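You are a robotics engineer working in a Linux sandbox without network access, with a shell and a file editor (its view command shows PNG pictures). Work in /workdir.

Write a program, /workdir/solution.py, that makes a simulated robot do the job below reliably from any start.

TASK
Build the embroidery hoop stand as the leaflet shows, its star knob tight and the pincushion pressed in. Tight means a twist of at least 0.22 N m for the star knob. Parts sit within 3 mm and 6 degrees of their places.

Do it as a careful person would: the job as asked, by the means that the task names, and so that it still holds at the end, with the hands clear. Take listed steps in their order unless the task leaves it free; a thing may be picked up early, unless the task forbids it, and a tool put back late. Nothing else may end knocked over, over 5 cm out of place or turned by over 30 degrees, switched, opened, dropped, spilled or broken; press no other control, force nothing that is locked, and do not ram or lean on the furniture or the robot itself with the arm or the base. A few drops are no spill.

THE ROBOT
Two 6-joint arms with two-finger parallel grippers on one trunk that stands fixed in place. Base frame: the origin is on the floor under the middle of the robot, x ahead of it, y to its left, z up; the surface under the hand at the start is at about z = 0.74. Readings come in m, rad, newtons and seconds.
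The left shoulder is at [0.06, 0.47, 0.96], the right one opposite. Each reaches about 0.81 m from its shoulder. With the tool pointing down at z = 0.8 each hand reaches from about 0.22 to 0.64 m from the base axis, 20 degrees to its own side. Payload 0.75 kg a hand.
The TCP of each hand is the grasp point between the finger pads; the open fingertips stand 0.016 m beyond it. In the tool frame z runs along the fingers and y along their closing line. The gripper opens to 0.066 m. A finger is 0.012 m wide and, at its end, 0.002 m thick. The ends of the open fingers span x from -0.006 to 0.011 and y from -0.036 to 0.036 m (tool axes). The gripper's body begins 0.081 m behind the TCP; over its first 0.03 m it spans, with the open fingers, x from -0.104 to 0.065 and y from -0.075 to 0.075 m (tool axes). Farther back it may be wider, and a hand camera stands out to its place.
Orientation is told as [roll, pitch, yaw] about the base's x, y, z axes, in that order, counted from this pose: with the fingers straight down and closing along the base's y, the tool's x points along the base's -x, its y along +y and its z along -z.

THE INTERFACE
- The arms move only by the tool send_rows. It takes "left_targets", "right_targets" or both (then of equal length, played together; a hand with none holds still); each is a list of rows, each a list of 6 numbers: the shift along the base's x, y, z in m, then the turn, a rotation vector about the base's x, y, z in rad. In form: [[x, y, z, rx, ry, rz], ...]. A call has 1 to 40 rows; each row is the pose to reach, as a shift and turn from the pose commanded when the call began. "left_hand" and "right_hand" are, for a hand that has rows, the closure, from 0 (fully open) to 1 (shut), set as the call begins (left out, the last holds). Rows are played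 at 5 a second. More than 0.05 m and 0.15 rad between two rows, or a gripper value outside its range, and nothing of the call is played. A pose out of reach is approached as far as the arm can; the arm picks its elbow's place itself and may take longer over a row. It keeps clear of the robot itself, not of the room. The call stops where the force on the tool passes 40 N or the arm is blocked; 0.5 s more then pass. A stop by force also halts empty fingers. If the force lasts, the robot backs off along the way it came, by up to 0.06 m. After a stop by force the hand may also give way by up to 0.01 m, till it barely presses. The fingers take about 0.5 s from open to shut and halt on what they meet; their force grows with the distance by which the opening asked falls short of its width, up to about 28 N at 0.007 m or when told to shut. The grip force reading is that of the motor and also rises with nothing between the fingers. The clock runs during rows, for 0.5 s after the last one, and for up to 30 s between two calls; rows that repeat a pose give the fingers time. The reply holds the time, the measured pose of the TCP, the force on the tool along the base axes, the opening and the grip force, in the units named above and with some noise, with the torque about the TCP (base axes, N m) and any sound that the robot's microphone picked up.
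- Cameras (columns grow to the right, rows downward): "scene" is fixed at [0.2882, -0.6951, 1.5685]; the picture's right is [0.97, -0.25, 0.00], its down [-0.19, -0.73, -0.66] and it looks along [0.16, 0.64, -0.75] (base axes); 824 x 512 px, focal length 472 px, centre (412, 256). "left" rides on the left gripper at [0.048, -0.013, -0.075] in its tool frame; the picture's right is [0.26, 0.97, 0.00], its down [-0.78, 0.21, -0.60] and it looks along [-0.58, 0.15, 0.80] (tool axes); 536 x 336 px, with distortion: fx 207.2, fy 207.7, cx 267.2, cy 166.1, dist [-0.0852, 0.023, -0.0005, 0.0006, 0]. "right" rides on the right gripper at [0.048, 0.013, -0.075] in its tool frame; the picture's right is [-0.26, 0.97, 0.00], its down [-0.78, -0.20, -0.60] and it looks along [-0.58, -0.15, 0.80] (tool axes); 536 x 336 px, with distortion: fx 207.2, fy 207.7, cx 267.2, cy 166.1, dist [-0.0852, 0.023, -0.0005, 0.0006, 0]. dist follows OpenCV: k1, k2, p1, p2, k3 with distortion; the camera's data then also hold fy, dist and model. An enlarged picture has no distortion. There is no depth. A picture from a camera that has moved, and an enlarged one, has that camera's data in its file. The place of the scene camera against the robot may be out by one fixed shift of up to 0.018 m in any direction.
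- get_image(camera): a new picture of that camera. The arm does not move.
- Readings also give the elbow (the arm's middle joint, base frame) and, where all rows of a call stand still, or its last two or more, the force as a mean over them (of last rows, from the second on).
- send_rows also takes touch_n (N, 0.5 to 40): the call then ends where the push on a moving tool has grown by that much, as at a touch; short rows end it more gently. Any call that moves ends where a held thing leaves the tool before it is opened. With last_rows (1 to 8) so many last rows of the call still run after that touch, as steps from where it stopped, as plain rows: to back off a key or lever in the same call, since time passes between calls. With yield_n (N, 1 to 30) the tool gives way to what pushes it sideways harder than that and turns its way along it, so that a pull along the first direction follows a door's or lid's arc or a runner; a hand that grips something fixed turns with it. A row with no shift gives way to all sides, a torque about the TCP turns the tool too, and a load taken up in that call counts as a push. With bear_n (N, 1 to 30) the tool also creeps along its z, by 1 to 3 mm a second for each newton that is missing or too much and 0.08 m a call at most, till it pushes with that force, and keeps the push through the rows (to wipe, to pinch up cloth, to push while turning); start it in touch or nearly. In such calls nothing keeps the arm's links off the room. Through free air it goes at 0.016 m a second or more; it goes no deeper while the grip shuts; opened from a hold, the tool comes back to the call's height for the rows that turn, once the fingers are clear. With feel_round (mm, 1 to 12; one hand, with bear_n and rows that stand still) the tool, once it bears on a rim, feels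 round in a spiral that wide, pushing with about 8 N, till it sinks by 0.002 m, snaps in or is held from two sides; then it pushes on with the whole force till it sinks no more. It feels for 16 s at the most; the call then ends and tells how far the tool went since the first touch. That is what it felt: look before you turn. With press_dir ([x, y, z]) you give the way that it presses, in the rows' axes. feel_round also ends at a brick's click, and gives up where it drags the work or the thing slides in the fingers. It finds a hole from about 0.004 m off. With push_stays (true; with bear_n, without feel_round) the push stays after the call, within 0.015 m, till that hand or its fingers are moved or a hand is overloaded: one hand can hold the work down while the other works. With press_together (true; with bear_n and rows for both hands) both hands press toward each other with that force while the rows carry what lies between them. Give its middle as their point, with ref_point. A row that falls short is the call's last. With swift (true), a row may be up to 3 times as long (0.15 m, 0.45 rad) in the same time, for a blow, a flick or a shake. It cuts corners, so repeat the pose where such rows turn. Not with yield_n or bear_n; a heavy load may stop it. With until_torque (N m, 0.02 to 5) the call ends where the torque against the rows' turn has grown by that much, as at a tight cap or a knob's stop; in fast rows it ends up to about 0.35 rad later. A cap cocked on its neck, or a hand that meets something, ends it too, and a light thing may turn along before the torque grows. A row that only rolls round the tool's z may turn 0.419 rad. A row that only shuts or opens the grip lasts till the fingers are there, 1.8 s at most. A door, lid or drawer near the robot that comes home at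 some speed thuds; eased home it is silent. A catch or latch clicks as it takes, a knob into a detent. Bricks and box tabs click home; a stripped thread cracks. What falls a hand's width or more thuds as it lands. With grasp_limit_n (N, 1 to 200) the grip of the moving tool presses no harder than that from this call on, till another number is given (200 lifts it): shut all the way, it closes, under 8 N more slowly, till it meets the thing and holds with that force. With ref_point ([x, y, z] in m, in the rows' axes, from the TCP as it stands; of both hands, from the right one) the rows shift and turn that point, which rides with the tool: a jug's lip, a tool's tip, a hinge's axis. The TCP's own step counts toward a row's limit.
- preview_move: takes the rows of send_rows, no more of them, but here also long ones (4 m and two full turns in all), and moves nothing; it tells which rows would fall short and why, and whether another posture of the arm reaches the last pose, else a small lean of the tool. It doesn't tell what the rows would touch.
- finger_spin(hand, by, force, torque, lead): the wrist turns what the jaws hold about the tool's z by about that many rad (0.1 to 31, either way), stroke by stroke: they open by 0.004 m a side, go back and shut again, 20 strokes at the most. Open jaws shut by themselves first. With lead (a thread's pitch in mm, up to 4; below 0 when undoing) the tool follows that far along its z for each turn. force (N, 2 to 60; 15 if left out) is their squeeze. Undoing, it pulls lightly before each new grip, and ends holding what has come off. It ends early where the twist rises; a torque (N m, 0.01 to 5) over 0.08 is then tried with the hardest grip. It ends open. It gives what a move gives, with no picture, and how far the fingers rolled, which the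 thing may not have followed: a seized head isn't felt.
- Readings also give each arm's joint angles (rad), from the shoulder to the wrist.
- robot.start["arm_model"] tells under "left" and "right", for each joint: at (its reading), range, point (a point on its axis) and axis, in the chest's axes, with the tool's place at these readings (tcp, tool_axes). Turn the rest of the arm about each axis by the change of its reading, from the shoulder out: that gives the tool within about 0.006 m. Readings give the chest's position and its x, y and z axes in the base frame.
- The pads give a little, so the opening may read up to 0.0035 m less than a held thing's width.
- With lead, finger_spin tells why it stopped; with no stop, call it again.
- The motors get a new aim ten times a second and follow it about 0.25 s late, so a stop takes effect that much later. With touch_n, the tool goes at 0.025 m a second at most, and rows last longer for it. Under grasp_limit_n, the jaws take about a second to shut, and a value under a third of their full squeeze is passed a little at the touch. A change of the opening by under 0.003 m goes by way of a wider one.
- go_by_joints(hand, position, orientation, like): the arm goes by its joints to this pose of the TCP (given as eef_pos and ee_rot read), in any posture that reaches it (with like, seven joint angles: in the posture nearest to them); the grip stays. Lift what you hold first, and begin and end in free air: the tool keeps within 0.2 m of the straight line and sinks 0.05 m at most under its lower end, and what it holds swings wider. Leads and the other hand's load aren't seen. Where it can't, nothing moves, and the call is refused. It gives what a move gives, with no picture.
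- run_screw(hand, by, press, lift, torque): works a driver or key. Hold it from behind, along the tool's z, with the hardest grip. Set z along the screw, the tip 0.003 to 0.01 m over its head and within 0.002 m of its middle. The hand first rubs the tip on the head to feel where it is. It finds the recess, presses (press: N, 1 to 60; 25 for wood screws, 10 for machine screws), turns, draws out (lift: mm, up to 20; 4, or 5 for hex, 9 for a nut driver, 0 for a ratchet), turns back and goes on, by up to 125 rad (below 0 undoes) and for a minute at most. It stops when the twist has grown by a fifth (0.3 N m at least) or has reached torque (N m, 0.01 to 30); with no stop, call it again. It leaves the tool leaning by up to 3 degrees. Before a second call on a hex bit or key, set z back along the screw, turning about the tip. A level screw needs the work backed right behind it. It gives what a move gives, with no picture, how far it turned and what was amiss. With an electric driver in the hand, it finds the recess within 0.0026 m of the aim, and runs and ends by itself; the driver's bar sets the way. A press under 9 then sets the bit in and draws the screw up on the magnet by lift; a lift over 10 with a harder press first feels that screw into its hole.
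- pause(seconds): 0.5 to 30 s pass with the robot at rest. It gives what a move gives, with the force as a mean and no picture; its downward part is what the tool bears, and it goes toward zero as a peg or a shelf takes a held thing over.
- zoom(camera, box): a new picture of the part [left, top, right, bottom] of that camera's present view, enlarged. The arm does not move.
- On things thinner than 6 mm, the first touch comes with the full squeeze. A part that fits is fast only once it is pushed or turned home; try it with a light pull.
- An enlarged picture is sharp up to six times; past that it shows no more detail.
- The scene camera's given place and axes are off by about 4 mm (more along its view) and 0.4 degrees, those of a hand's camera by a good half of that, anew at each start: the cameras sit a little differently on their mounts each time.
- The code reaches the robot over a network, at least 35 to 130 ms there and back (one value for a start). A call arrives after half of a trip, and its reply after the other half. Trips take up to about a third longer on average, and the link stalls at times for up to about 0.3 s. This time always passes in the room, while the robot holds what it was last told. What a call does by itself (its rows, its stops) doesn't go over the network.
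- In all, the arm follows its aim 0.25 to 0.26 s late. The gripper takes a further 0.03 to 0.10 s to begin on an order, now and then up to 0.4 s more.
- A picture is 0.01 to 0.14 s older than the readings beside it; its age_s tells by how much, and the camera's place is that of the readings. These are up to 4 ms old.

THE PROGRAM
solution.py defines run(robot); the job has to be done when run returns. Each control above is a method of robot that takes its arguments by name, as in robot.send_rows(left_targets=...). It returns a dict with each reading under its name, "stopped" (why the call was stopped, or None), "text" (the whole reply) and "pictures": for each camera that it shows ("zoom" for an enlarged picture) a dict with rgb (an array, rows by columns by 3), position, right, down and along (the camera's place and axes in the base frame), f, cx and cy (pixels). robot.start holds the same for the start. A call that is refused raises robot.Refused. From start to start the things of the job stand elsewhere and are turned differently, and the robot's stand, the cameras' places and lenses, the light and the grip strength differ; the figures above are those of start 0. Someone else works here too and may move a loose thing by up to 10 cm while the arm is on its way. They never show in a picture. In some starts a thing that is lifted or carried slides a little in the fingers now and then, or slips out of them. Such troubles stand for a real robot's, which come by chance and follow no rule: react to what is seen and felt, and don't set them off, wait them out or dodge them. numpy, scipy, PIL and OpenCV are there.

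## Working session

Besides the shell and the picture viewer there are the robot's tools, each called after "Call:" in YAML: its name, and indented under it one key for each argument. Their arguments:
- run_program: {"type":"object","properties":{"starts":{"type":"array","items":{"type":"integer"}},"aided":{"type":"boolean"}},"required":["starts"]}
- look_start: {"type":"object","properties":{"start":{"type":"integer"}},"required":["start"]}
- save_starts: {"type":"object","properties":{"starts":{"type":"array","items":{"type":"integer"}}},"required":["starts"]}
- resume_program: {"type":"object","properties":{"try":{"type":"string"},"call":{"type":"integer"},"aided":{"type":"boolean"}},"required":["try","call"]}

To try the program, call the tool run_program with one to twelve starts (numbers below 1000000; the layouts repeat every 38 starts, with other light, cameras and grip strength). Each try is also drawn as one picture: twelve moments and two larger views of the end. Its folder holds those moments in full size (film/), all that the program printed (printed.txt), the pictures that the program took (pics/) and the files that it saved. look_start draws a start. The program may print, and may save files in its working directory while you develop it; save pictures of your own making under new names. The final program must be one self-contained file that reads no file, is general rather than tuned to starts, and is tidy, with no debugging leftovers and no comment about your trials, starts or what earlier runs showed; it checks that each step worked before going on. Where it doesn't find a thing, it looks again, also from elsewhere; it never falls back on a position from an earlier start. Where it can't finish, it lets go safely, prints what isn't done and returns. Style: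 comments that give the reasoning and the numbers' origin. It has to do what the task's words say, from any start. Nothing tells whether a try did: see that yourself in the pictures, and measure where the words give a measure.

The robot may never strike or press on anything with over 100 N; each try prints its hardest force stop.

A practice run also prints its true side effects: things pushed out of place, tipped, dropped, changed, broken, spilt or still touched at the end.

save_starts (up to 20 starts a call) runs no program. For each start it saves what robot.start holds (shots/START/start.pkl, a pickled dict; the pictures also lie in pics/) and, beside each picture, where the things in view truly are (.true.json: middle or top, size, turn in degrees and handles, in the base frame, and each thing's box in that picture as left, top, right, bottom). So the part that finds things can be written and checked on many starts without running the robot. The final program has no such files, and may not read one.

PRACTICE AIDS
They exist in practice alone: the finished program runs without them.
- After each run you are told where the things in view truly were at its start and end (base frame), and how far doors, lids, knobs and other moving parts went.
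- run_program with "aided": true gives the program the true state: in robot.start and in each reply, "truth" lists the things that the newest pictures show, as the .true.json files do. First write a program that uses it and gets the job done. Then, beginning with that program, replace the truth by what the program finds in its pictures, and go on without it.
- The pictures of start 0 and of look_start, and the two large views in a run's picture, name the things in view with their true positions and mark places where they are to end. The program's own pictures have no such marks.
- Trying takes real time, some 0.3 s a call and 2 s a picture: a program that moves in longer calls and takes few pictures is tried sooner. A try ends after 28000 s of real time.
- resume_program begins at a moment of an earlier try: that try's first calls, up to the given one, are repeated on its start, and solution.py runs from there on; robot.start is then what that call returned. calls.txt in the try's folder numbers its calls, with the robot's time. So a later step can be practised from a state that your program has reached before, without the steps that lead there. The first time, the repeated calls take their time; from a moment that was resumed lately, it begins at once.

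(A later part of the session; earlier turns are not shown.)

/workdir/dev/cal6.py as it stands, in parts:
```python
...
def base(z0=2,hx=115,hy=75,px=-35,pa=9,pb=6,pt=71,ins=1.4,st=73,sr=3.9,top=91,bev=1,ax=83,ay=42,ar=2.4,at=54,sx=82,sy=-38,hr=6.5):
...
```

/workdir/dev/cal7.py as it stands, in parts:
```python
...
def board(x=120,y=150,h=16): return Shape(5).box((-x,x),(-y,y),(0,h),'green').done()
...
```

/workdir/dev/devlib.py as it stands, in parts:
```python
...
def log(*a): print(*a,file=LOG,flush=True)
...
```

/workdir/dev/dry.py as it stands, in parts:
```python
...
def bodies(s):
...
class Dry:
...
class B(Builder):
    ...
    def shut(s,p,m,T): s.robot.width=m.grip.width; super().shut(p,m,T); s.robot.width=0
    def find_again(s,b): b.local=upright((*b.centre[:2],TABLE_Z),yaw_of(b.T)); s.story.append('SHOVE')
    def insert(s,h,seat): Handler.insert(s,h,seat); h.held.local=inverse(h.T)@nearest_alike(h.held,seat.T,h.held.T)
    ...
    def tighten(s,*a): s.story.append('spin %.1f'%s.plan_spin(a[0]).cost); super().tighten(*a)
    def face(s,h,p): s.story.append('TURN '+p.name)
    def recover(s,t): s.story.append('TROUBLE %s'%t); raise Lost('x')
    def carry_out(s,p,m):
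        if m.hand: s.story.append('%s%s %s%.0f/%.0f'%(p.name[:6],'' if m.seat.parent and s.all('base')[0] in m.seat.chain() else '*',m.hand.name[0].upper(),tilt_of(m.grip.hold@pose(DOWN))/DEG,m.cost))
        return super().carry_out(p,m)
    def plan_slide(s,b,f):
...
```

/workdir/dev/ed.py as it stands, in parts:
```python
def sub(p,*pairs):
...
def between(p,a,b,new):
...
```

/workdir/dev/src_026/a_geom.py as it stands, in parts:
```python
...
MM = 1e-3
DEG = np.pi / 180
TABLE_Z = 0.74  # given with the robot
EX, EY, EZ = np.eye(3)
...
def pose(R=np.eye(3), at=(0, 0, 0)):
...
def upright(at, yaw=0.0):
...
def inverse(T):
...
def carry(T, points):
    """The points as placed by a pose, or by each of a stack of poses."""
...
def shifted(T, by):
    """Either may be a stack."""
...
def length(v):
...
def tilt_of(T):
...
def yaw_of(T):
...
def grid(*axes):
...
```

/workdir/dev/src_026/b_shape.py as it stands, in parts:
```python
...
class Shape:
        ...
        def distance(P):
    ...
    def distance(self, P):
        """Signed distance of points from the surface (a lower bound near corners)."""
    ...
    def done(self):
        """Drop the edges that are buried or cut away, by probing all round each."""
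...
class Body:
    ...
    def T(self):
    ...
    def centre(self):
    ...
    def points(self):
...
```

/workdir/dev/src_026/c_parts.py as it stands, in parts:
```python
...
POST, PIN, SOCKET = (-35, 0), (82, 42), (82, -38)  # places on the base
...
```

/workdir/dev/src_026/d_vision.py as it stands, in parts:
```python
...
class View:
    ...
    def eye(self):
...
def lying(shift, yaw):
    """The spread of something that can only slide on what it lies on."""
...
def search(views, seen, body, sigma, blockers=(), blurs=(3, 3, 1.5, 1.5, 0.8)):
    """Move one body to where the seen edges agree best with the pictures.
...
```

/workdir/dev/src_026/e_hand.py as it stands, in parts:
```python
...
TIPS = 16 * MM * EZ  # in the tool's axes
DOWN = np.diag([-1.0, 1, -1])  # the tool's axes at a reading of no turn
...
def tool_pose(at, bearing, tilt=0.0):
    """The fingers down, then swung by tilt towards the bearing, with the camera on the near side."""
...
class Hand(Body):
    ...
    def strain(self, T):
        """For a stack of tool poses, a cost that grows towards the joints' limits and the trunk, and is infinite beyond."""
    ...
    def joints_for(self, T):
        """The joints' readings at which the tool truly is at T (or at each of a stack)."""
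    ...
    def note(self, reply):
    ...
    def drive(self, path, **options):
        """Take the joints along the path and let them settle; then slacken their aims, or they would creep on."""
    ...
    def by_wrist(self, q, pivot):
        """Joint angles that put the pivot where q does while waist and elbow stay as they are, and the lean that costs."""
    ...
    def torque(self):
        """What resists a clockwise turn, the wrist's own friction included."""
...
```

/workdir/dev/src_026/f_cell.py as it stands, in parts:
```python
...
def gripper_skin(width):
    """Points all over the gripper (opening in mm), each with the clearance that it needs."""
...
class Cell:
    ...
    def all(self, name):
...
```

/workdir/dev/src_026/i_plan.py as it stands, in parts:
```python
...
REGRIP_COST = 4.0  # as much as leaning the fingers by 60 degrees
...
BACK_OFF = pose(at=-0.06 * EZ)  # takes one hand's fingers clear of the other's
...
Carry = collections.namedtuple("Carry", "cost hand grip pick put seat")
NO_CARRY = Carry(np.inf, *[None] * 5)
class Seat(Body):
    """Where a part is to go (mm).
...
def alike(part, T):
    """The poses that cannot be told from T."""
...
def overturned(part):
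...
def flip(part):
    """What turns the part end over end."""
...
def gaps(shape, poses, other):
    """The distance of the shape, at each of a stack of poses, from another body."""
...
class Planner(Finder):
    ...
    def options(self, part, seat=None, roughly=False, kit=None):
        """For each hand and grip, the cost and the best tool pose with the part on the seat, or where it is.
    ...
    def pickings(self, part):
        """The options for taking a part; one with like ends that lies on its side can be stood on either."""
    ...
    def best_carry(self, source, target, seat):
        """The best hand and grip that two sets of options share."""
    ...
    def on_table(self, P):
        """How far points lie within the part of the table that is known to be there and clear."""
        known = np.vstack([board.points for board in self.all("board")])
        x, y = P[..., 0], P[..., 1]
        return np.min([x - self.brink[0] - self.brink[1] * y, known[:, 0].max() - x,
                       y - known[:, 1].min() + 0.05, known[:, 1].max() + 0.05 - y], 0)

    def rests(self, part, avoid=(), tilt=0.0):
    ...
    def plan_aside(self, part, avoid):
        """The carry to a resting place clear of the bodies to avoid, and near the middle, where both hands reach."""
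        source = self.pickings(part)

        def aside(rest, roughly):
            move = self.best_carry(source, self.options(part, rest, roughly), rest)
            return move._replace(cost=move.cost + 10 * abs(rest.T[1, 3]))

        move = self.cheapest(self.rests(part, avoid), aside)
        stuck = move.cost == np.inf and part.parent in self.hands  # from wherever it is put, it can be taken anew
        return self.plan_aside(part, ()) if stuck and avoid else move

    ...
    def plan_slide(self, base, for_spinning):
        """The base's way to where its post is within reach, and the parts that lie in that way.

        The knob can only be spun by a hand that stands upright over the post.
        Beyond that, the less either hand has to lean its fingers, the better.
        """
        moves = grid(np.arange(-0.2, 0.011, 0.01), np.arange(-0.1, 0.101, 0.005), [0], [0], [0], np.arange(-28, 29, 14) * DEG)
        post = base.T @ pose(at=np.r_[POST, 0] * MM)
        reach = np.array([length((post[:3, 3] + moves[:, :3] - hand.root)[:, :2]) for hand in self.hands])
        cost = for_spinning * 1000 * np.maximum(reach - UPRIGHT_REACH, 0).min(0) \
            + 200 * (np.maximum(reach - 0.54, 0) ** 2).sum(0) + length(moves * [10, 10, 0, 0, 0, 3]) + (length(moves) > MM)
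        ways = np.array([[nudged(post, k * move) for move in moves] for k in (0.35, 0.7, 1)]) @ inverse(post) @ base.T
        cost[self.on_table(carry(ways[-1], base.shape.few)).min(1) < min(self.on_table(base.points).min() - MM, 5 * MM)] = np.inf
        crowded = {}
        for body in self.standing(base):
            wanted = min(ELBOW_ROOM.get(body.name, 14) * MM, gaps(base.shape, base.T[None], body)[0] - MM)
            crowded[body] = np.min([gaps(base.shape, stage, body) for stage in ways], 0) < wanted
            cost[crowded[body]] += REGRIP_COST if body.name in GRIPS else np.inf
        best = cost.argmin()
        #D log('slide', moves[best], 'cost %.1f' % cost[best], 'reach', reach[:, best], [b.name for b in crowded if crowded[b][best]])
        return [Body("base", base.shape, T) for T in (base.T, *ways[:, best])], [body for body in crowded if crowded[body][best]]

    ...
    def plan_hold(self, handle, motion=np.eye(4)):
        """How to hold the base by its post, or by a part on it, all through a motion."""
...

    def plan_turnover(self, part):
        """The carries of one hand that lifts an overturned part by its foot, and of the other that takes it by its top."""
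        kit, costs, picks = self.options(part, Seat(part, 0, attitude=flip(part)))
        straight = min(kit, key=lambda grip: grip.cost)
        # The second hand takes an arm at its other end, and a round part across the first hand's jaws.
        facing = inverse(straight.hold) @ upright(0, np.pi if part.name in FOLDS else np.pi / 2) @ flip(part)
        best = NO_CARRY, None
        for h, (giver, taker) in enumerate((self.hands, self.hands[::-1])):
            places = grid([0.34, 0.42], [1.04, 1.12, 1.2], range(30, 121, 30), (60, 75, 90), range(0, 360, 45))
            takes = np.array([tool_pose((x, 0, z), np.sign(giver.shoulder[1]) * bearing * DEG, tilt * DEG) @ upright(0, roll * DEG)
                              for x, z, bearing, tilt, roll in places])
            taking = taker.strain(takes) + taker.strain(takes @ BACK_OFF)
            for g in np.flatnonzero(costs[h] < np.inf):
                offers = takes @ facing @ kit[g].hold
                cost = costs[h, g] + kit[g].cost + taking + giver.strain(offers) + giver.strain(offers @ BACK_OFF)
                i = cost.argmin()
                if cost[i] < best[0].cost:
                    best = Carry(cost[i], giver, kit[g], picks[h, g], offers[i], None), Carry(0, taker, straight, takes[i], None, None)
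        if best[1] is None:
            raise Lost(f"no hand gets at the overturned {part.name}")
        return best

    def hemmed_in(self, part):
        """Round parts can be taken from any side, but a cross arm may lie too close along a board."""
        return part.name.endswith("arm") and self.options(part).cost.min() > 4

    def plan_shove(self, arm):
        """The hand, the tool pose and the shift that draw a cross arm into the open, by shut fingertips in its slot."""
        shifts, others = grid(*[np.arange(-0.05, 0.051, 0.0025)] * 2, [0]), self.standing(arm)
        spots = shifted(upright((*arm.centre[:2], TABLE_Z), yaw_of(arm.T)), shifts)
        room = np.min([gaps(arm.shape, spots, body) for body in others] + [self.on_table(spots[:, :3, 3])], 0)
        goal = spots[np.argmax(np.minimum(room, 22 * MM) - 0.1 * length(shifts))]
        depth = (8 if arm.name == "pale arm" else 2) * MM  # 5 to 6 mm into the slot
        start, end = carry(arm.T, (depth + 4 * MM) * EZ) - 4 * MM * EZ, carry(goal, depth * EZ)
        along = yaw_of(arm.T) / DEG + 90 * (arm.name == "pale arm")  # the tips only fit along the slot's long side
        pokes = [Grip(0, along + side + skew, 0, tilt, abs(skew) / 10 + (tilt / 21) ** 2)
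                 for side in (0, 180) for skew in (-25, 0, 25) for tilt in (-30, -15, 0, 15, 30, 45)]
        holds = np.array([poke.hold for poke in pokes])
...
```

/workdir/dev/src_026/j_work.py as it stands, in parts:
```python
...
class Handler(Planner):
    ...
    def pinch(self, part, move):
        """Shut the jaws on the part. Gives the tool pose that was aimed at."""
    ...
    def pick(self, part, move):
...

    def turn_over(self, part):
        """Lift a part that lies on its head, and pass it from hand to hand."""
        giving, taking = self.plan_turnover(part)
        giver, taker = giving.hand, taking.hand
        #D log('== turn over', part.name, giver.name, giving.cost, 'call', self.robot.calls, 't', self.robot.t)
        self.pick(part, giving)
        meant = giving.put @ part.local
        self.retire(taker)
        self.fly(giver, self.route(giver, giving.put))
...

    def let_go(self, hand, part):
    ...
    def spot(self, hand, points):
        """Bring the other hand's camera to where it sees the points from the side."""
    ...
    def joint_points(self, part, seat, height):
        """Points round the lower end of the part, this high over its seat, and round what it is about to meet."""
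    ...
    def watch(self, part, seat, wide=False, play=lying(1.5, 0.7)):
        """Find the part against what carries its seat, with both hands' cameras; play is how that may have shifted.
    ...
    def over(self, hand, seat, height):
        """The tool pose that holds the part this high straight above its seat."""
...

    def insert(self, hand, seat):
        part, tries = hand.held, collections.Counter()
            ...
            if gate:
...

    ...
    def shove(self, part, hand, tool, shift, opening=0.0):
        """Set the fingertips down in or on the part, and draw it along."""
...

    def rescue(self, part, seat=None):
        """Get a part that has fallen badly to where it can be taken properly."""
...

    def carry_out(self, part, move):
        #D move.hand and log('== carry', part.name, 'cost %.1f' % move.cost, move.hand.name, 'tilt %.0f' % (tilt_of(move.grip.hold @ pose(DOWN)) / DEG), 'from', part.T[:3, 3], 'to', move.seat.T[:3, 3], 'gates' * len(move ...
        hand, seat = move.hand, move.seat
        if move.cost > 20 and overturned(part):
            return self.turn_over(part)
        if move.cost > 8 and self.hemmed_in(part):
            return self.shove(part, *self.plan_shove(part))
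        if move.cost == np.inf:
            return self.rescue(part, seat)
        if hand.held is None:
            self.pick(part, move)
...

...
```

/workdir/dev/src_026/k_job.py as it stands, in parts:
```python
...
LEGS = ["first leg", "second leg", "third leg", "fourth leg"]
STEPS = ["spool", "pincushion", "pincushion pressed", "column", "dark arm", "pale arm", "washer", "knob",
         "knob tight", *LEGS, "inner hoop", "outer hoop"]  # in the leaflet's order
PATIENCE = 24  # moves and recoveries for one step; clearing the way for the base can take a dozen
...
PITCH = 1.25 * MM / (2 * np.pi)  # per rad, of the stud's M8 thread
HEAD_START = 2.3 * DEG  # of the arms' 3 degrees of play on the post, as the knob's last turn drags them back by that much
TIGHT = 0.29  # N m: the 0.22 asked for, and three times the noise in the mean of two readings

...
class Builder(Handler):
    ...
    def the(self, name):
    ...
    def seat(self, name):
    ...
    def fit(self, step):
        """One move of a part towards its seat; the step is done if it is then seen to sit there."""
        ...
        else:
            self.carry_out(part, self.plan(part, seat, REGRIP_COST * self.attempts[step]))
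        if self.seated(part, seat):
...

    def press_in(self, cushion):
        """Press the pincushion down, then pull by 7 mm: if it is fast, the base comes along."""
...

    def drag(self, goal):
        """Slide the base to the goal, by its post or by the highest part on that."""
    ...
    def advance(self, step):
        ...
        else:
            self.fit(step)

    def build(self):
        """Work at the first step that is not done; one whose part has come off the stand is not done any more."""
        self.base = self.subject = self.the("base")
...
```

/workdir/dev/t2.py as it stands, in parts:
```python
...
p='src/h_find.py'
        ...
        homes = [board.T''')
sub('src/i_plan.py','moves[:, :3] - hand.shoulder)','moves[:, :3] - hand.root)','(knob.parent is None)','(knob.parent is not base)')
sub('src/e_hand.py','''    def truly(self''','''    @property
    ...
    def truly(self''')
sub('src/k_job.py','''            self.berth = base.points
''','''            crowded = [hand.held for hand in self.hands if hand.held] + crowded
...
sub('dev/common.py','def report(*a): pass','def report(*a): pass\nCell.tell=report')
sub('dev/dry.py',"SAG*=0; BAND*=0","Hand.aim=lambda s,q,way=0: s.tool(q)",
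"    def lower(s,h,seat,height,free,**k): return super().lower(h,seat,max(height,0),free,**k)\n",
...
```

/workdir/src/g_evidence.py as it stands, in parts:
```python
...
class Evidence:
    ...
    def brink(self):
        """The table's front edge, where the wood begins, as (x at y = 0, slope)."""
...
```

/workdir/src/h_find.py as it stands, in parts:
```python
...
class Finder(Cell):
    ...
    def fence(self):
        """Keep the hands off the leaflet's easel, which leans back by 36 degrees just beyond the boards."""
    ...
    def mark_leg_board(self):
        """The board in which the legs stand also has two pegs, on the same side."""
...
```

```bash
cd /workdir; sed -n 165,340p src/e_hand.py | grep -v '#D '
```

```text
        A = self.effects(q)
        gain = self.doubt @ A.T @ np.linalg.inv(A @ self.doubt @ A.T + covariance + np.diag(spread(0.7, 0.2) ** 2))
        self.errors = self.errors + gain @ twist_between(self.truly(q, self.errors), seen)
        self.doubt = self.doubt - gain @ A @ self.doubt

    def uncertainty(self, q):
        A = self.effects(q)
        return np.sqrt(np.diag(A @ self.doubt @ A.T) + spread(1.2, 0.35) ** 2)

    def pose_at(self, q):
        return self.truly(q, self.errors) @ self.drift

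    def stand_at(self, q):
        self.q, self.local = q, self.pose_at(q)

    def place_at(self, read):
        """Angles are read in steps of 0.1 degree and places in steps of 0.1 mm: take both together."""
        steps = spread(0.1, 0.1)
        A = np.vstack([self.jacobian(self.angles) / steps[:, None], np.eye(6) / steps[3]])
        lack = np.r_[twist_between(self.tool(self.angles), read) / steps, np.zeros(6)]
        self.stand_at(self.angles + np.linalg.lstsq(A, lack, rcond=None)[0])

    def believe(self):
        """Keep the pose that a fit has just given this hand."""
        self.drift = inverse(self.truly(self.q, self.errors)) @ self.local

    def note(self, reply):
        self.reply = reply
        self.width = float(np.clip(reply[self.name + "_gripper_width"], 0, OPEN))
        for k, finger in self.fingers:
            finger.local = pose(at=EY * k * self.width / 2)
        waist, lean, _, bend, roll, pitch, spin = reply[self.name + "_joint angles"]
        k = -np.sign(self.shoulder[1])  # the left arm counts like a mirror image of the right
        self.angles = np.array([k * waist, lean + ELBOW_CRANK, bend - ELBOW_CRANK, k * roll, pitch, k * spin])
        axes = Rotation.from_euler("xyz", reply[self.name + "_ee_rot"]).as_matrix() @ DOWN
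        self.place_at(pose(axes, reply[self.name + "_eef_pos"]))

    # Moving.

    def aim(self, q, way=0):
        """The command that brings the joints to q against friction, and against their sag (rad, from steps each way)."""
        return self.tool(q + BAND * way - [0, 0.0065 + 0.02 * np.sin(q[1]), 0.01, 0, 0, 0])

    def anchor(self):
        """Rows count from the commanded pose, which is not told: command a known one, right here."""
        self.command = self.aim(self.q)
        try:
            self.note(self.robot.go_by_joints(
                hand=self.name, position=self.command[:3, 3].tolist(), like=self.reply[self.name + "_joint angles"],
                orientation=Rotation.from_matrix(self.command[:3, :3] @ DOWN).as_euler("xyz").tolist()))
        except self.robot.Refused:
            self.command = self.tool(self.q)  # which it is after most stops

    def send(self, commands, may_stop=False, **options):
        """Play the commands, and tell whether the robot stopped them, as it may if so allowed."""
        if self.command is None:
            self.anchor()
        rows, last = [], self.command
        for T in commands:
            twist = twist_between(last, T)
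            n = int(max(length(twist[:3]) / 0.048, length(twist[3:]) / 0.145)) + 1
            rows += [nudged(last, twist * (i + 1) / n) for i in range(n)]
            last = T
        while rows:
            twists = (twist_between(self.command, T) for T in rows[:40])
            batch = [twist.tolist() for twist in itertools.takewhile(lambda twist: length(twist[3:]) < 2.95, twists)]
            self.note(self.robot.send_rows(**{self.name + "_targets": batch}, **options))
            self.command, rows, stopped = rows[len(batch) - 1], rows[len(batch):], self.reply["stopped"]
            if stopped or "bear_n" in options:  # the robot then resets the commands of both arms
                for hand in self.pair:
                    hand.command = None
            if self.held and not self.holds():
                raise Trouble(f"the {self.held.name} has slipped out of the fingers")
            if stopped and not may_stop:
                raise Trouble(f"the {self.name} arm stopped: {stopped}")
            if stopped:
                return True
        return False

    def drive(self, path, **options):
        """Take the joints along the path and let them settle; then slacken their aims, or they would creep on."""
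        commands, last, way = [], self.q, 0
        for q in path:
            way = np.clip(way + (q - last) / 1e-3, -1, 1)
            commands.append(self.aim(q, way))
            last = q
        if last[2] < 0.1 or abs(last[5]) > 3.08:
            raise Trouble(f"the {self.name} arm does not reach there")
        self.send(commands + commands[-1:] * 2 + [self.aim(last)], **options)
        if np.abs(self.q - last).max() > 0.12:  # far more than friction and load account for
            self.command = None
            raise Trouble(f"the {self.name} arm does not get there")

    def follow(self, path, **options):
        joints = self.joints_for(np.array(path))
        joints[:, 4] = np.minimum(joints[:, 4], HIGHEST[4] + 0.03)  # a path may bulge beyond its ends
        self.drive(joints, **options)

    def line(self, T, step=10 * MM, **options):
        """Move straight to T, by about step a row and slowest at the end."""
        twist = twist_between(self.T, T)
        n = int(max(length(twist[:3]), 0.15 * length(twist[3:])) / step) + 2
        self.follow([nudged(self.T, twist * (1 - left ** 1.3)) for left in np.linspace(1, 0, n + 1)[1:]], **options)

    def rise(self, by, step=10 * MM, **options):
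        self.line(self.raised(self.T, by), step, **options)

    def by_wrist(self, q, pivot):
        """Joint angles that put the pivot where q does while waist and elbow stay as they are, and the lean that costs."""
        J, step = self.jacobian(q, pivot), self.q - q
        step[FINE] -= np.linalg.solve(J[[0, 1, 2, 5]][:, FINE], (J @ step)[[0, 1, 2, 5]])
        return q + step, length((J @ step)[3:])

    def approach(self, T, pivot=(0, 0, 0), beyond=0.0, lift=5 * MM):
        """Come down on T from just above it, and go on beyond; the pivot (tool's axes) lands within about 0.6 mm.

        The big joints stick and then jump by millimetres, the wrist hardly does. So
        waist and elbow stay stuck, the wrist aims, and the shoulder alone goes down.
        """
        ideal = self.joints_for(T)
        up = SHOULDER / self.jacobian(ideal, pivot)[2, 1]
        for tries_left in (2, 1, 0):
            q, lean = self.by_wrist(ideal, pivot)
            clear = self.q + SHOULDER * min((q + lift * up - self.q)[1], 0)
            if lean < 0.8 * DEG or not tries_left:
                break
            if (self.T - T)[2, 3] < 1.5 * MM:
                self.drive([self.q + lift * up])
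            self.line(self.pose_at(ideal + lift * up))
        q = ideal + (q - ideal) * min(2 * DEG / lean, 1)
        top = (clear - q)[1] / up[1]
        self.drive([clear] + [q + height * up for height in (top, *np.linspace(top, -beyond, int((top + beyond) / (3 * MM)) + 2))])
        return q - beyond * up

    def wriggle(self, q, pivot, radius):
        """Keep bearing down as at q, while the wrist rubs the pivot round in a spiral."""
        steer = np.linalg.inv(self.jacobian(q, pivot)[[0, 1, 5], 3:])
        sizes = np.interp(np.arange(15), [0, 10, 14], [0.3, 1, 0])
        self.drive([q] + [q + np.r_[0, 0, 0, steer @ (size * (radius * heading(1.1 * k) + 1.5 * DEG * np.sin(1.7 * k) * EZ))]
                          for k, size in enumerate(sizes)])

    def feel_round(self):
        self.send([self.aim(self.q)] * 2, may_stop=True, bear_n=4, feel_round=4, press_dir=[0, 0, -1])

    def pressing(self, q, force):
        """The command that presses the fingers straight down at q; a mere shift would also push sideways."""
        give = -force * self.jacobian(q, TIPS)[2] / STIFFNESS
        return self.aim(q + give, np.clip(give / 2e-3, -1, 1))

    def push(self, force):
        self.send([self.pressing(self.q, force * min(k / 6, 1)) for k in range(1, 12)], may_stop=True)
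        self.drive([self.q])

    def twist(self, q, by, force):
        """Turn clockwise from q while bearing down."""
        self.send([self.pressing(q + roll * ROLL, force) for roll in np.linspace(0, by, int(by / 0.14) + 2)[1:]])

    def torque(self):
        """What resists a clockwise turn, the wrist's own friction included."""
        return -self.tool(self.q)[:3, 2] @ self.reply[self.name + "_torque"]

    def holds(self):
        return self.width > self.grip.width / 4

    def set_jaws(self, width):
        self.send([self.aim(self.q)] * 2, **self.jaws(width))

    def jaws(self, width):
        """The option that opens the jaws so far as a move begins."""
        return {self.name + "_hand": float(np.clip(1 - width / OPEN, 0, 1))}
```

```bash
cd /workdir; python - <<'E'
import glob,re,pickle,numpy as np
for f in sorted(glob.glob('runs/0[12][0-9]_start*/log.txt')):
    L=[l for l in open(f) if re.search('TROUBLE|DROP |gripped|== ',l)]
    for i,l in enumerate(L):
        if 'TROUBLE' in l and 'slipped' in l and not any('DROP ' in x for x in L[i-2:i]):
            g=[x for x in L[:i] if 'gripped' in x]; print(f[5:-8],l.split('TROUBLE')[1].strip()[:22],'after %.1f'%(float(l.split()[-1])-float(g[-1].split()[-1])),'grip no',len(g))
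E
```

```text
023_start0 the pale arm has slipp after 7.9 grip no 8
024_start15 the outer hoop has sli after 8.3 grip no 26
024_start16 the knob has slipped o after 6.2 grip no 1
024_start16 the washer has slipped after 2.1 grip no 2
024_start4 the inner hoop has sli after 2.2 grip no 22
024_start7 the dark arm has slipp after 4.8 grip no 1
026_start40 the pale arm has slipp after 2.7 grip no 10
026_start48 the column has slipped after 5.0 grip no 5
```

```bash
cd /workdir/dev; cat > x.py <<'E'
from ed import *
sub('src/i_plan.py','''        """How far points lie within the part of the table that is known to be there and clear."""
        known = np.vstack([board.points for board in self.all("board")])
        x, y = P[..., 0], P[..., 1]
        return np.min([x - self.brink[0] - self.brink[1] * y, known[:, 0].max() - x,
                       y - known[:, 1].min() + 0.05, known[:, 1].max() + 0.05 - y], 0)
''','''        """How far each set of points lies within each side of the part of the table that is known to be there and clear."""
        known = np.vstack([board.points for board in self.all("board")])
        x, y = P[..., 0], P[..., 1]
        return np.stack([x - self.brink[0] - self.brink[1] * y, known[:, 0].max() - x,
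                         y - known[:, 1].min() + 0.05, known[:, 1].max() + 0.05 - y], -1).min(-2)
''','''        cost[self.on_table(carry(ways[-1], base.shape.few)).min(1) < min(self.on_table(base.points).min() - MM, 5 * MM)] = np.inf
''','''        margins = np.minimum(self.on_table(base.points) - MM, 5 * MM)
        cost[(self.on_table(carry(ways[-1], base.shape.few)) < margins).any(1)] = np.inf
''','[self.on_table(spots[:, :3, 3])]','[self.on_table(spots[:, None, :3, 3]).min(1)]',
'''        """The carry to a resting place clear of the bodies to avoid, and near the middle, where both hands reach."""
        source = self.pickings(part)

        def aside(rest, roughly):
            move = self.best_carry(source, self.options(part, rest, roughly), rest)
            return move._replace(cost=move.cost + 10 * abs(rest.T[1, 3]))
''','''        """The carry to a resting place clear of the base's poses to avoid, if it can be within reach of the post's hand."""
        source, post = self.pickings(part), carry([*self.all("base"), *avoid][-1].T, np.r_[POST, 0] * MM)
        nearer = np.argmin([length(hand.shoulder - post) for hand in self.hands])

        def aside(rest, roughly):
            there = self.options(part, rest, roughly)
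            move, onward = self.best_carry(source, there, rest), there.cost[nearer] + [grip.cost for grip in there.kit]
            return move._replace(cost=move.cost + onward.min(initial=2 * REGRIP_COST) + 3 * abs(rest.T[1, 3]))
''')
between('src/i_plan.py','    def plan_turnover','    def hemmed_in','''    def plan_handover(self, part, seat):
        """The carries of one hand that lifts the part, by its foot if it is overturned, and of the other that takes it over."""
        kit, giving, picks = self.options(part, Seat(part, 0, attitude=flip(part)) if overturned(part) else None)
        taking = self.options(part, seat).cost if seat else np.full_like(giving, np.inf)
        taking = taking.clip(0, REGRIP_COST) if overturned(part) else taking  # the right way up, it can be set down
        giving, taking = (cost + [grip.cost for grip in kit] for cost in (giving, taking))
        shut, wide = gripper_skin(round(kit[0].width / MM))[::2], gripper_skin(66)[::2]
        best = NO_CARRY, None
        for h, (giver, taker) in enumerate((self.hands, self.hands[::-1])):
            places = grid([0.34, 0.42], [1.04, 1.12, 1.2], range(30, 121, 30), range(30, 91, 15), range(0, 360, 45))
            takes = np.array([tool_pose((x, 0, z), np.sign(giver.shoulder[1]) * bearing * DEG, tilt * DEG) @ upright(0, roll * DEG)
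                              for x, z, bearing, tilt, roll in places])
            reaching = taker.strain(takes) + taker.strain(takes @ BACK_OFF)
            takes, reaching = takes[reaching < 4], reaching[reaching < 4]
            pairs = sorted(np.ndenumerate(giving[h][:, None] + taking[1 - h]), key=lambda pair: pair[1])
            for ((g, k), least), spun in itertools.product(pairs, alike(part, np.eye(4))):
                if least + 0.5 >= best[0].cost:
                    break
                facing = inverse(part.T @ spun @ kit[k].hold) @ picks[h, g]  # the giver, in the taker's axes
                room = (cdist(carry(facing, shut[:, :3]), wide[:, :3]) - shut[:, 3:] - wide[:, 3]).min()
                if room > 5 * MM:
                    offers = takes @ facing
                    cost = least + 20 * MM / room + reaching + giver.strain(offers) + giver.strain(offers @ BACK_OFF)
                    i = cost.argmin()
                    if cost[i] < best[0].cost:
                        best = Carry(cost[i], giver, kit[g], picks[h, g], offers[i], None), Carry(0, taker, kit[k], takes[i], None, None)
        return best

''')
sub('src/j_work.py','''    def turn_over(self, part):
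        """Lift a part that lies on its head, and pass it from hand to hand."""
        giving, taking = self.plan_turnover(part)
''','''    def hand_over(self, part, giving, taking):
        """Lift a part, and pass it from hand to hand."""
''',"== turn over","== hand over",'''        self.pick(part, giving)
        meant = giving.put @ part.local
''','''        if giver.held is None:
            self.pick(part, giving)
        meant = giving.put @ part.local
''','''        if move.cost > 20 and overturned(part):
            return self.turn_over(part)
        if move.cost > 8 and self.hemmed_in(part):
            return self.shove(part, *self.plan_shove(part))
''','''        if move.cost > 8 and self.hemmed_in(part):
            return self.shove(part, *self.plan_shove(part))
        if move.cost > 20 and (carries := self.plan_handover(part, seat))[0].cost + 10 < move.cost:
            return self.hand_over(part, *carries)
''')
sub('src/i_plan.py','''        return part.name.endswith("arm") and self.options(part).cost.min() > 4''','''        return part.name.endswith("arm") and not overturned(part) and self.options(part).cost.min() > 4''')
between('src/k_job.py','    def insert(self, hand, seat):','    def press_in','')
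sub('src/k_job.py','''HEAD_START = 2.3 * DEG  # of the arms' 3 degrees of play on the post, as the knob's last turn drags them back by that much
''','''ASKEW = 1.8 * DEG  # of the cross arms, which puts the legs 2 mm from their places
''','''"knob tight", *LEGS''','''"knob tight", "arms square", *LEGS''','''    def drag(self, goal):''','''    def square_up(self, arm):
        """The knob's last turn drags the cross arms round within their play on the post: ease them back by the upper one."""

        def skews():
            return np.angle(np.exp([4j * (yaw_of(part.T) - yaw_of(self.base.T)) for part in (arm.parent, arm)])) / 4

        move = self.plan_hold(arm)
        #D log('== square', skews() / DEG, move.cost, move.hand.name, 'tilt %.0f' % (tilt_of(move.grip.hold @ pose(DOWN)) / DEG), 'call', self.robot.calls, 't', self.robot.t)
        self.attempts["arms square"] += 1
        if np.abs(skews()).max() < ASKEW or move.cost == np.inf or self.attempts["arms square"] > 3:
            self.done["arms square"] = arm  # their play is well within the 6 degrees that are allowed
            return
        hand, axis = move.hand, self.seat("washer").T
        self.pinch(arm, move)
        turned = axis @ upright(0, 1 * DEG - skews()[1]) @ inverse(axis)  # the lower arm trails by a degree or two
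        hand.drive([hand.by_wrist(hand.joints_for(turned @ hand.T), TIPS)[0]] * 15)  # they yield slowly
        #D log('     eased', hand.reply[hand.name + '_wrist_force'], hand.torque())
        self.let_go(hand, arm)
        self.spot(hand, self.joint_points(self.the("knob"), self.seat("knob tight"), 0))
        self.watch(self.the("knob"), self.seat("knob tight"), True, lying(3, 4))

    def drag(self, goal):''','''        else:
            self.fit(step)

    def build''','''        elif step == "arms square":
            self.square_up(self.the("pale arm"))
        else:
            self.fit(step)

    def build''')
E
PYTHONPATH=. python x.py; sed -n '/^class Body/,$p' ../src/b_shape.py; sed -n '/^class Fit/,$p' ../src/d_vision.py
```

```text
class Body:
    """Something with a pose in its parent's frame, or in the room's if it has none."""

    def __init__(self, name, shape=None, local=np.eye(4), parent=None, margin=0.0):
        self.name, self.shape, self.local, self.parent = name, shape, local, parent
        self.home = local  # where on its parent it was put
        self.margin = margin  # how much larger than its shape it may look
        self.plain = 0.56  # true matches bear out 0.6 to 0.8 of the edges, false ones up to 0.5

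    @property
    def T(self):
        return self.local if self.parent is None else self.parent.T @ self.local

    @property
    def centre(self):
        return carry(self.T, self.shape.centre)

    @property
    def points(self):
        return carry(self.T, self.shape.points)

    def chain(self):
        return [self] + (self.parent.chain() if self.parent else [])

    def attach(self, parent, T=None):
        """Let it ride on another body, or on none, from where it is or from the pose T."""
        T = self.T if T is None else T
        self.parent = parent
        self.home = self.local = T if parent is None else inverse(parent.T) @ T

    def distance(self, P):
        return self.shape.distance(carry(inverse(self.T), P))


class Fit:
    """Moves the free bodies until the seen bodies' edges lie on those in the pictures.

    free maps each body that may move (a part, a hand, a camera) to the spread of
    its pose, in its parent's axes; reaches are the search widths (mm), coarse to
    fine. Afterwards support() tells how well each body was borne out.
    """

    def __init__(self, views, seen, free, blockers=(), reaches=(5, 2.5, 1.2, 0.6), priors=None):
        self.free = free
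        self.priors = {body: body.local for body in free} | (priors or {})
        self.slot = {body: list(range(6 * i, 6 * i + 6)) for i, body in enumerate(free)}
        for i, reach in enumerate(reaches):
            if i == 0 or i == len(reaches) - 2:
                traces = [Trace(view, body, blockers) for view in views for body in seen]
                self.traces = [trace for trace in traces if len(trace.edges) > 3]
            for trace in self.traces:
                trace.look(reach * MM)
            for tightness in (0.7, 0.45, 0.3) if free else ():
                self._step(tightness)

    def _step(self, tightness):
        stiffness = 1 / np.concatenate(list(self.free.values())) ** 2
        self.information = np.diag(stiffness)
        drive = stiffness * np.concatenate([twist_between(b.local, self.priors[b]) for b in self.free])
        for trace in self.traces:
            P, gap, credit = trace.match(tightness)
            pull = trace.pull(P)
            columns, J = [], [np.zeros((len(P), 0))]
            seen, seeing = trace.body.chain(), trace.view.camera.chain()
            for body in self.free:
                sign = (body in seen) - (body in seeing)
                if sign:
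                    axes = sign * (body.parent.T[:3, :3] if body.parent else np.eye(3))
                    columns += self.slot[body]
                    J += [pull @ axes, np.cross(P - body.T[:3, 3], pull) @ axes]
            J = np.hstack(J)
            # An edge is good to 0.4 px and a model to 0.1 mm, and neighbours err alike,
            # so about six points count as one measurement.
            variance = 6 * (0.4 ** 2 + (0.1 * MM * trace.scale) ** 2 + (0.15 * trace.reach * tightness) ** 2)
            weight = trace.share * credit / variance
            self.information[np.ix_(columns, columns)] += J.T @ (J * weight[:, None])
            drive[columns] += J.T @ (gap * weight)
        step = np.linalg.solve(self.information, drive)
        for body in self.free:
            body.local = nudged(body.local, step[self.slot[body]])

    def support(self, *bodies, view=None):
        """(share of the bodies' visible edges that was found, how many points are visible)."""
        found = total = 0.0
        for trace in self.traces:
            if trace.body in bodies and view in (None, trace.view):
                found += trace.share @ trace.match(0.6)[2]
                total += trace.share.sum()
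        return found / max(total, 1.0), total

    def covariance(self, body):
        return np.linalg.inv(self.information)[np.ix_(self.slot[body], self.slot[body])]


def search(views, seen, body, sigma, blockers=(), blurs=(3, 3, 1.5, 1.5, 0.8)):
    """Move one body to where the seen edges agree best with the pictures.

    Fit only finds the nearest agreement; this tries poses all over the spread
    sigma and breeds the best of them, looking ever more sharply (blurs, mm).
    """
    axes = body.parent.T[:3, :3] if body.parent else np.eye(3)
    groups = []
    for view, other in itertools.product(views, seen):
        sign = (body in other.chain()) - (body in view.camera.chain())
        trace = Trace(view, other, blockers) if sign else None
        if trace and len(trace.edges) > 3:
            every = len(trace.edges) // 120 + 1
            P = carry(other.T, trace.edges[::every, :3])
            motions = [np.broadcast_to(a, P.shape) for a in axes.T] + [np.cross(a, P - body.T[:3, 3]) for a in axes.T]
            uv = trace.uv[::every]
            J = np.array([(view.project(P + sign * 1e-5 * m)[0] - uv).ravel() * 1e5 for m in motions])
            groups.append((view, uv, J, trace.normal[::every], trace.share[::every] * every, np.median(trace.scale)))
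    if not groups:
        return
    total = sum(group[4].sum() for group in groups)
    rng = np.random.default_rng(0)
    tries = rng.normal(size=(2500, 6)) * rng.uniform(0, 1.3, (2500, 1))
    for blur in blurs:
        merit = sum(view.agreement(uv + (tries * sigma @ J).reshape(len(tries), -1, 2), normal, blur * MM * scale)
                    @ share for view, uv, J, normal, share, scale in groups) / total
        best = tries[np.argsort(0.003 * (tries ** 2).sum(1) - merit)[:40]]
        a, b, c = rng.integers(len(best), size=(3, 800))
        size = rng.uniform(0, 0.6, (800, 1))
        tries = np.vstack([best, best[a] + size * (best[b] - best[c] + 0.15 * blur * rng.normal(size=(800, 6)))])
    body.local = nudged(body.local, best[0] * sigma)
```

```bash
cd /workdir/dev; cat > x.py <<'E'
from ed import *
sub('src/j_work.py','''    def carry_out(self, part, move):
''','''    def carry_out(self, part, move, goal=None):
        """Make the move, or if it is too awkward, another one that brings the part nearer to the goal."""
''','self.plan_handover(part, seat))','self.plan_handover(part, goal))','return self.rescue(part, seat)\n        if hand.held is None','return self.rescue(part, goal)\n        if hand.held is None','def rescue(self, part, seat=None):','def rescue(self, part, seat):')
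sub('src/k_job.py','REGRIP_COST * self.attempts[step]))','REGRIP_COST * self.attempts[step]), seat)')
sub('dev/dry.py','def carry_out(s,p,m):','def carry_out(s,p,m,g=None):','super().carry_out(p,m)','super().carry_out(p,m,g)',"s.story.append('TURN '+p.name)","s.story.append('HANDOVER '+p.name)",
"def find_again(s,b): b.local=upright((*b.centre[:2],TABLE_Z),yaw_of(b.T)); s.story.append('SHOVE')","def find_again(s,b): pass\n    def shove(s,b,*a): super().shove(b,*a); b.local=upright((*b.centre[:2],TABLE_Z),yaw_of(b.T)); s.story.append('SHOVE')\n    def rescue(s,b,*a): s.story.append('RESCUE'); super().rescue(b,*a)")
E
PYTHONPATH=. python x.py; cat > dry2.py <<'E'
"""Dry runs on made-up layouts: boards and base from the seen ones, loose parts strewn anew."""
from dry import *
def make(seed):
    g=np.random.default_rng(seed); st=int(g.integers(20)); r=Dry(st); r.width=0; c=B(r); r.hands=c.hands; c.story=[]
    old=bodies(st); brink=min(min(b.points[:,0].min() for b in old)-.003,np.mean([b.centre[0] for b in old if b.name=='board'])-.19)
    mid=lambda bs:np.mean([b.centre for b in bs if b.name=='board'],0)
    things=[b for b in old if b.name in('board','leg','outer hoop') or (b.name=='pincushion' and abs(b.T[2,3]-.746)<.002)]
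    for b in sorted([b for b in old if b not in things],key=lambda b:-b.shape.radius):
        for k in range(400):
            o=ALL[int(g.integers(20))]; src=[x for x in o if x.name==b.name or (k%2 and {x.name,b.name}<={'spool','column','washer','knob'})]; src=src[int(g.integers(len(src)))]
            at=src.centre-mid(o)+mid(old)+g.normal(size=3)*.015; T=upright((*at[:2],TABLE_Z),yaw_of(src.T)+g.normal()*.25)
            if b.name!='base' and any(x.name=='board' and x.distance(carry(T,b.shape.few*[.6,.6,0]+.008*EZ)).max()<0 for x in things): T=shifted(T,.016*EZ)
            P=carry(T,b.shape.points)
            if P[:,0].min()>brink+.003 and P[:,0].max()<brink+.37 and all(gaps(b.shape,shifted(T,.004*EZ)[None],x)[0]>(.003 if x.name=='board' else .012) for x in things): break
        else: return make(seed+100000)
        b.local=T; things.append(b)
    d=g.normal(size=3)*[.015,.025,0]
    for b in things: b.local=shifted(b.T,d)
    c.things=things; c.fence(); c.mark_leg_board(); c.brink=np.array([brink+d[0],0])
    for h in c.hands: h.errors=g.normal(size=22)*.9; h.note(h.reply)
    return c
ALL=[bodies(s) for s in range(20)]
if __name__=='__main__':
  for seed in [int(a) for a in sys.argv[1:] if a!='-v']:
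    c=make(seed); t=time.time()
    try: c.build()
    except Lost as e: c.story.append('LOST '+str(e))
    except Exception as e:
        import traceback; c.story.append('EXC '+traceback.format_exc()[-300:])
    odd=[x for x in c.story if x[:3].isupper() or '*' in x or ('/' in x and float(x.split('/')[-1])>5)]
    print(seed,'t=%.0f cpu %.0f:'%(c.robot.r['time_s'],time.time()-t),', '.join(c.story if '-v' in sys.argv else odd[:9]+odd[9:][-2:]),flush=True)
E
time (seq 0 47 | OMP_NUM_THREADS=1 timeout 570 xargs -n 12 -P 2 python dry2.py)
```

```text
12 t=628 cpu 11: 
0 t=642 cpu 15: 
13 t=640 cpu 12: 
1 t=710 cpu 15: outer * R0/7
14 t=679 cpu 11: 
15 t=663 cpu 11: 
2 t=718 cpu 17: knob* L40/4, outer * R0/5
3 t=643 cpu 12: 
16 t=752 cpu 19: pale a* L0/3, outer * R0/5
4 t=668 cpu 15: column* L10/1
17 t=691 cpu 13: 
5 t=644 cpu 13: column* L0/1, knob L50/6
18 t=673 cpu 12: 
6 t=706 cpu 17: column* R40/6, outer * R20/8
19 t=720 cpu 18: spool* R10/4, pincus* R40/7
7 t=669 cpu 11: 
20 t=643 cpu 11: 
8 t=651 cpu 10: 
21 t=673 cpu 11: 
9 t=706 cpu 17: outer * R10/7
22 t=723 cpu 15: 
10 t=691 cpu 13: spool* R0/5
23 t=680 cpu 16: dark a* L0/2
11 t=661 cpu 13: pale a* R10/2
24 t=674 cpu 14: outer * R0/6
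36 t=661 cpu 13: 
25 t=758 cpu 23: column* L0/1, washer* L10/2, outer * R0/5
37 t=721 cpu 20: pale a* L0/2, outer * R0/5
26 t=640 cpu 10: 
38 t=713 cpu 19: pale a* L10/8, washer* R10/2
27 t=689 cpu 18: column* R0/4, knob* R0/5
39 t=680 cpu 13: pale a* L0/2
28 t=712 cpu 15: outer * R0/6
29 t=320 cpu 11: pale a* L0/2, knob* L10/1, washer L80/inf, RESCUE, LOST no hand gets the washer to its place
40 t=766 cpu 24: column* L10/0, washer* R40/9, knob* R10/5, outer * R20/7, TROUBLE there is no place to watch from, LOST x
30 t=711 cpu 20: washer* R0/2, dark a* L30/11
41 t=668 cpu 17: pale a* L0/2, outer * R0/6
31 t=660 cpu 13: 
42 t=655 cpu 11: 
32 t=632 cpu 11: 
43 t=645 cpu 12: 
33 t=633 cpu 11: 
44 t=711 cpu 15: outer * R0/5
34 t=702 cpu 16: washer* L20/2
45 t=665 cpu 15: knob* L0/2
35 t=695 cpu 15: knob* R0/1, pale a L80/inf, HANDOVER pale arm
46 t=688 cpu 14: spool* R0/5
47 t=680 cpu 14: pale a* R0/2
real	5m57.793s
user	10m55.035s
sys	0m32.012s
```

```bash
cd /workdir; ls; ls src dev; wc src/*; cat dev/build.sh
```

```text
dev
log.txt
pics
runs
shots
solution.py
src
start0
dev:
body.py
body2.py
body3.py
build.sh
cal1.py
cal10.py
cal2.pkl
cal2.py
cal3.py
cal4.py
cal5.py
cal6.py
cal7.py
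cal8.py
cal9.py
col.pkl
common.py
d.py
det.py
devlib.py
draw.py
dry.py
dry.sh
dry2.py
e1.py
e10.py
e11.py
e12.py
e13.py
e2.py
e3.py
e4.py
e5.py
e6.py
e7.py
e8.py
e9.py
ed.py
fake.py
hue.py
l.py
lib0.py
lie.py
lk.py
lk2.py
lk3.py
lk3.sh
lk4.py
m60.py
models.py
mont.py
o.sh
plot.py
q.py
raw.py
replay.py
res.py
res2.py
rp.sh
rp2.py
sag.py
sl.py
src_021
src_023
src_024
src_025
src_026
t.py
t2.py
t3.py
top.py
v.py
x.py
yaw.py

src:
a_geom.py
b_shape.py
c_parts.py
d_vision.py
e_hand.py
f_cell.py
g_evidence.py
h_find.py
i_plan.py
j_work.py
k_job.py
    95    278   2165 src/a_geom.py
   215   1385  10627 src/b_shape.py
   112    722   5286 src/c_parts.py
   265   1678  13008 src/d_vision.py
   340   2269  17333 src/e_hand.py
   171   1108   8785 src/f_cell.py
   193   1640  12382 src/g_evidence.py
   344   2414  19899 src/h_find.py
   368   3040  22309 src/i_plan.py
   409   2832  23250 src/j_work.py
   304   1904  15886 src/k_job.py
  2816  19270 150930 total
#!/bin/sh
# usage: build.sh [dev tail file]; lines marked "#D " are live in dev builds and dropped from the final one
cd /workdir
if [ -n "$1" ]; then cat src/*.py | sed 's/#D //' > solution.py; cat dev/devlib.py dev/$1 >> solution.py; else cat src/*.py | grep -v '#D ' > solution.py; fi
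python -m py_compile solution.py && rm -rf __pycache__; date +%T
```

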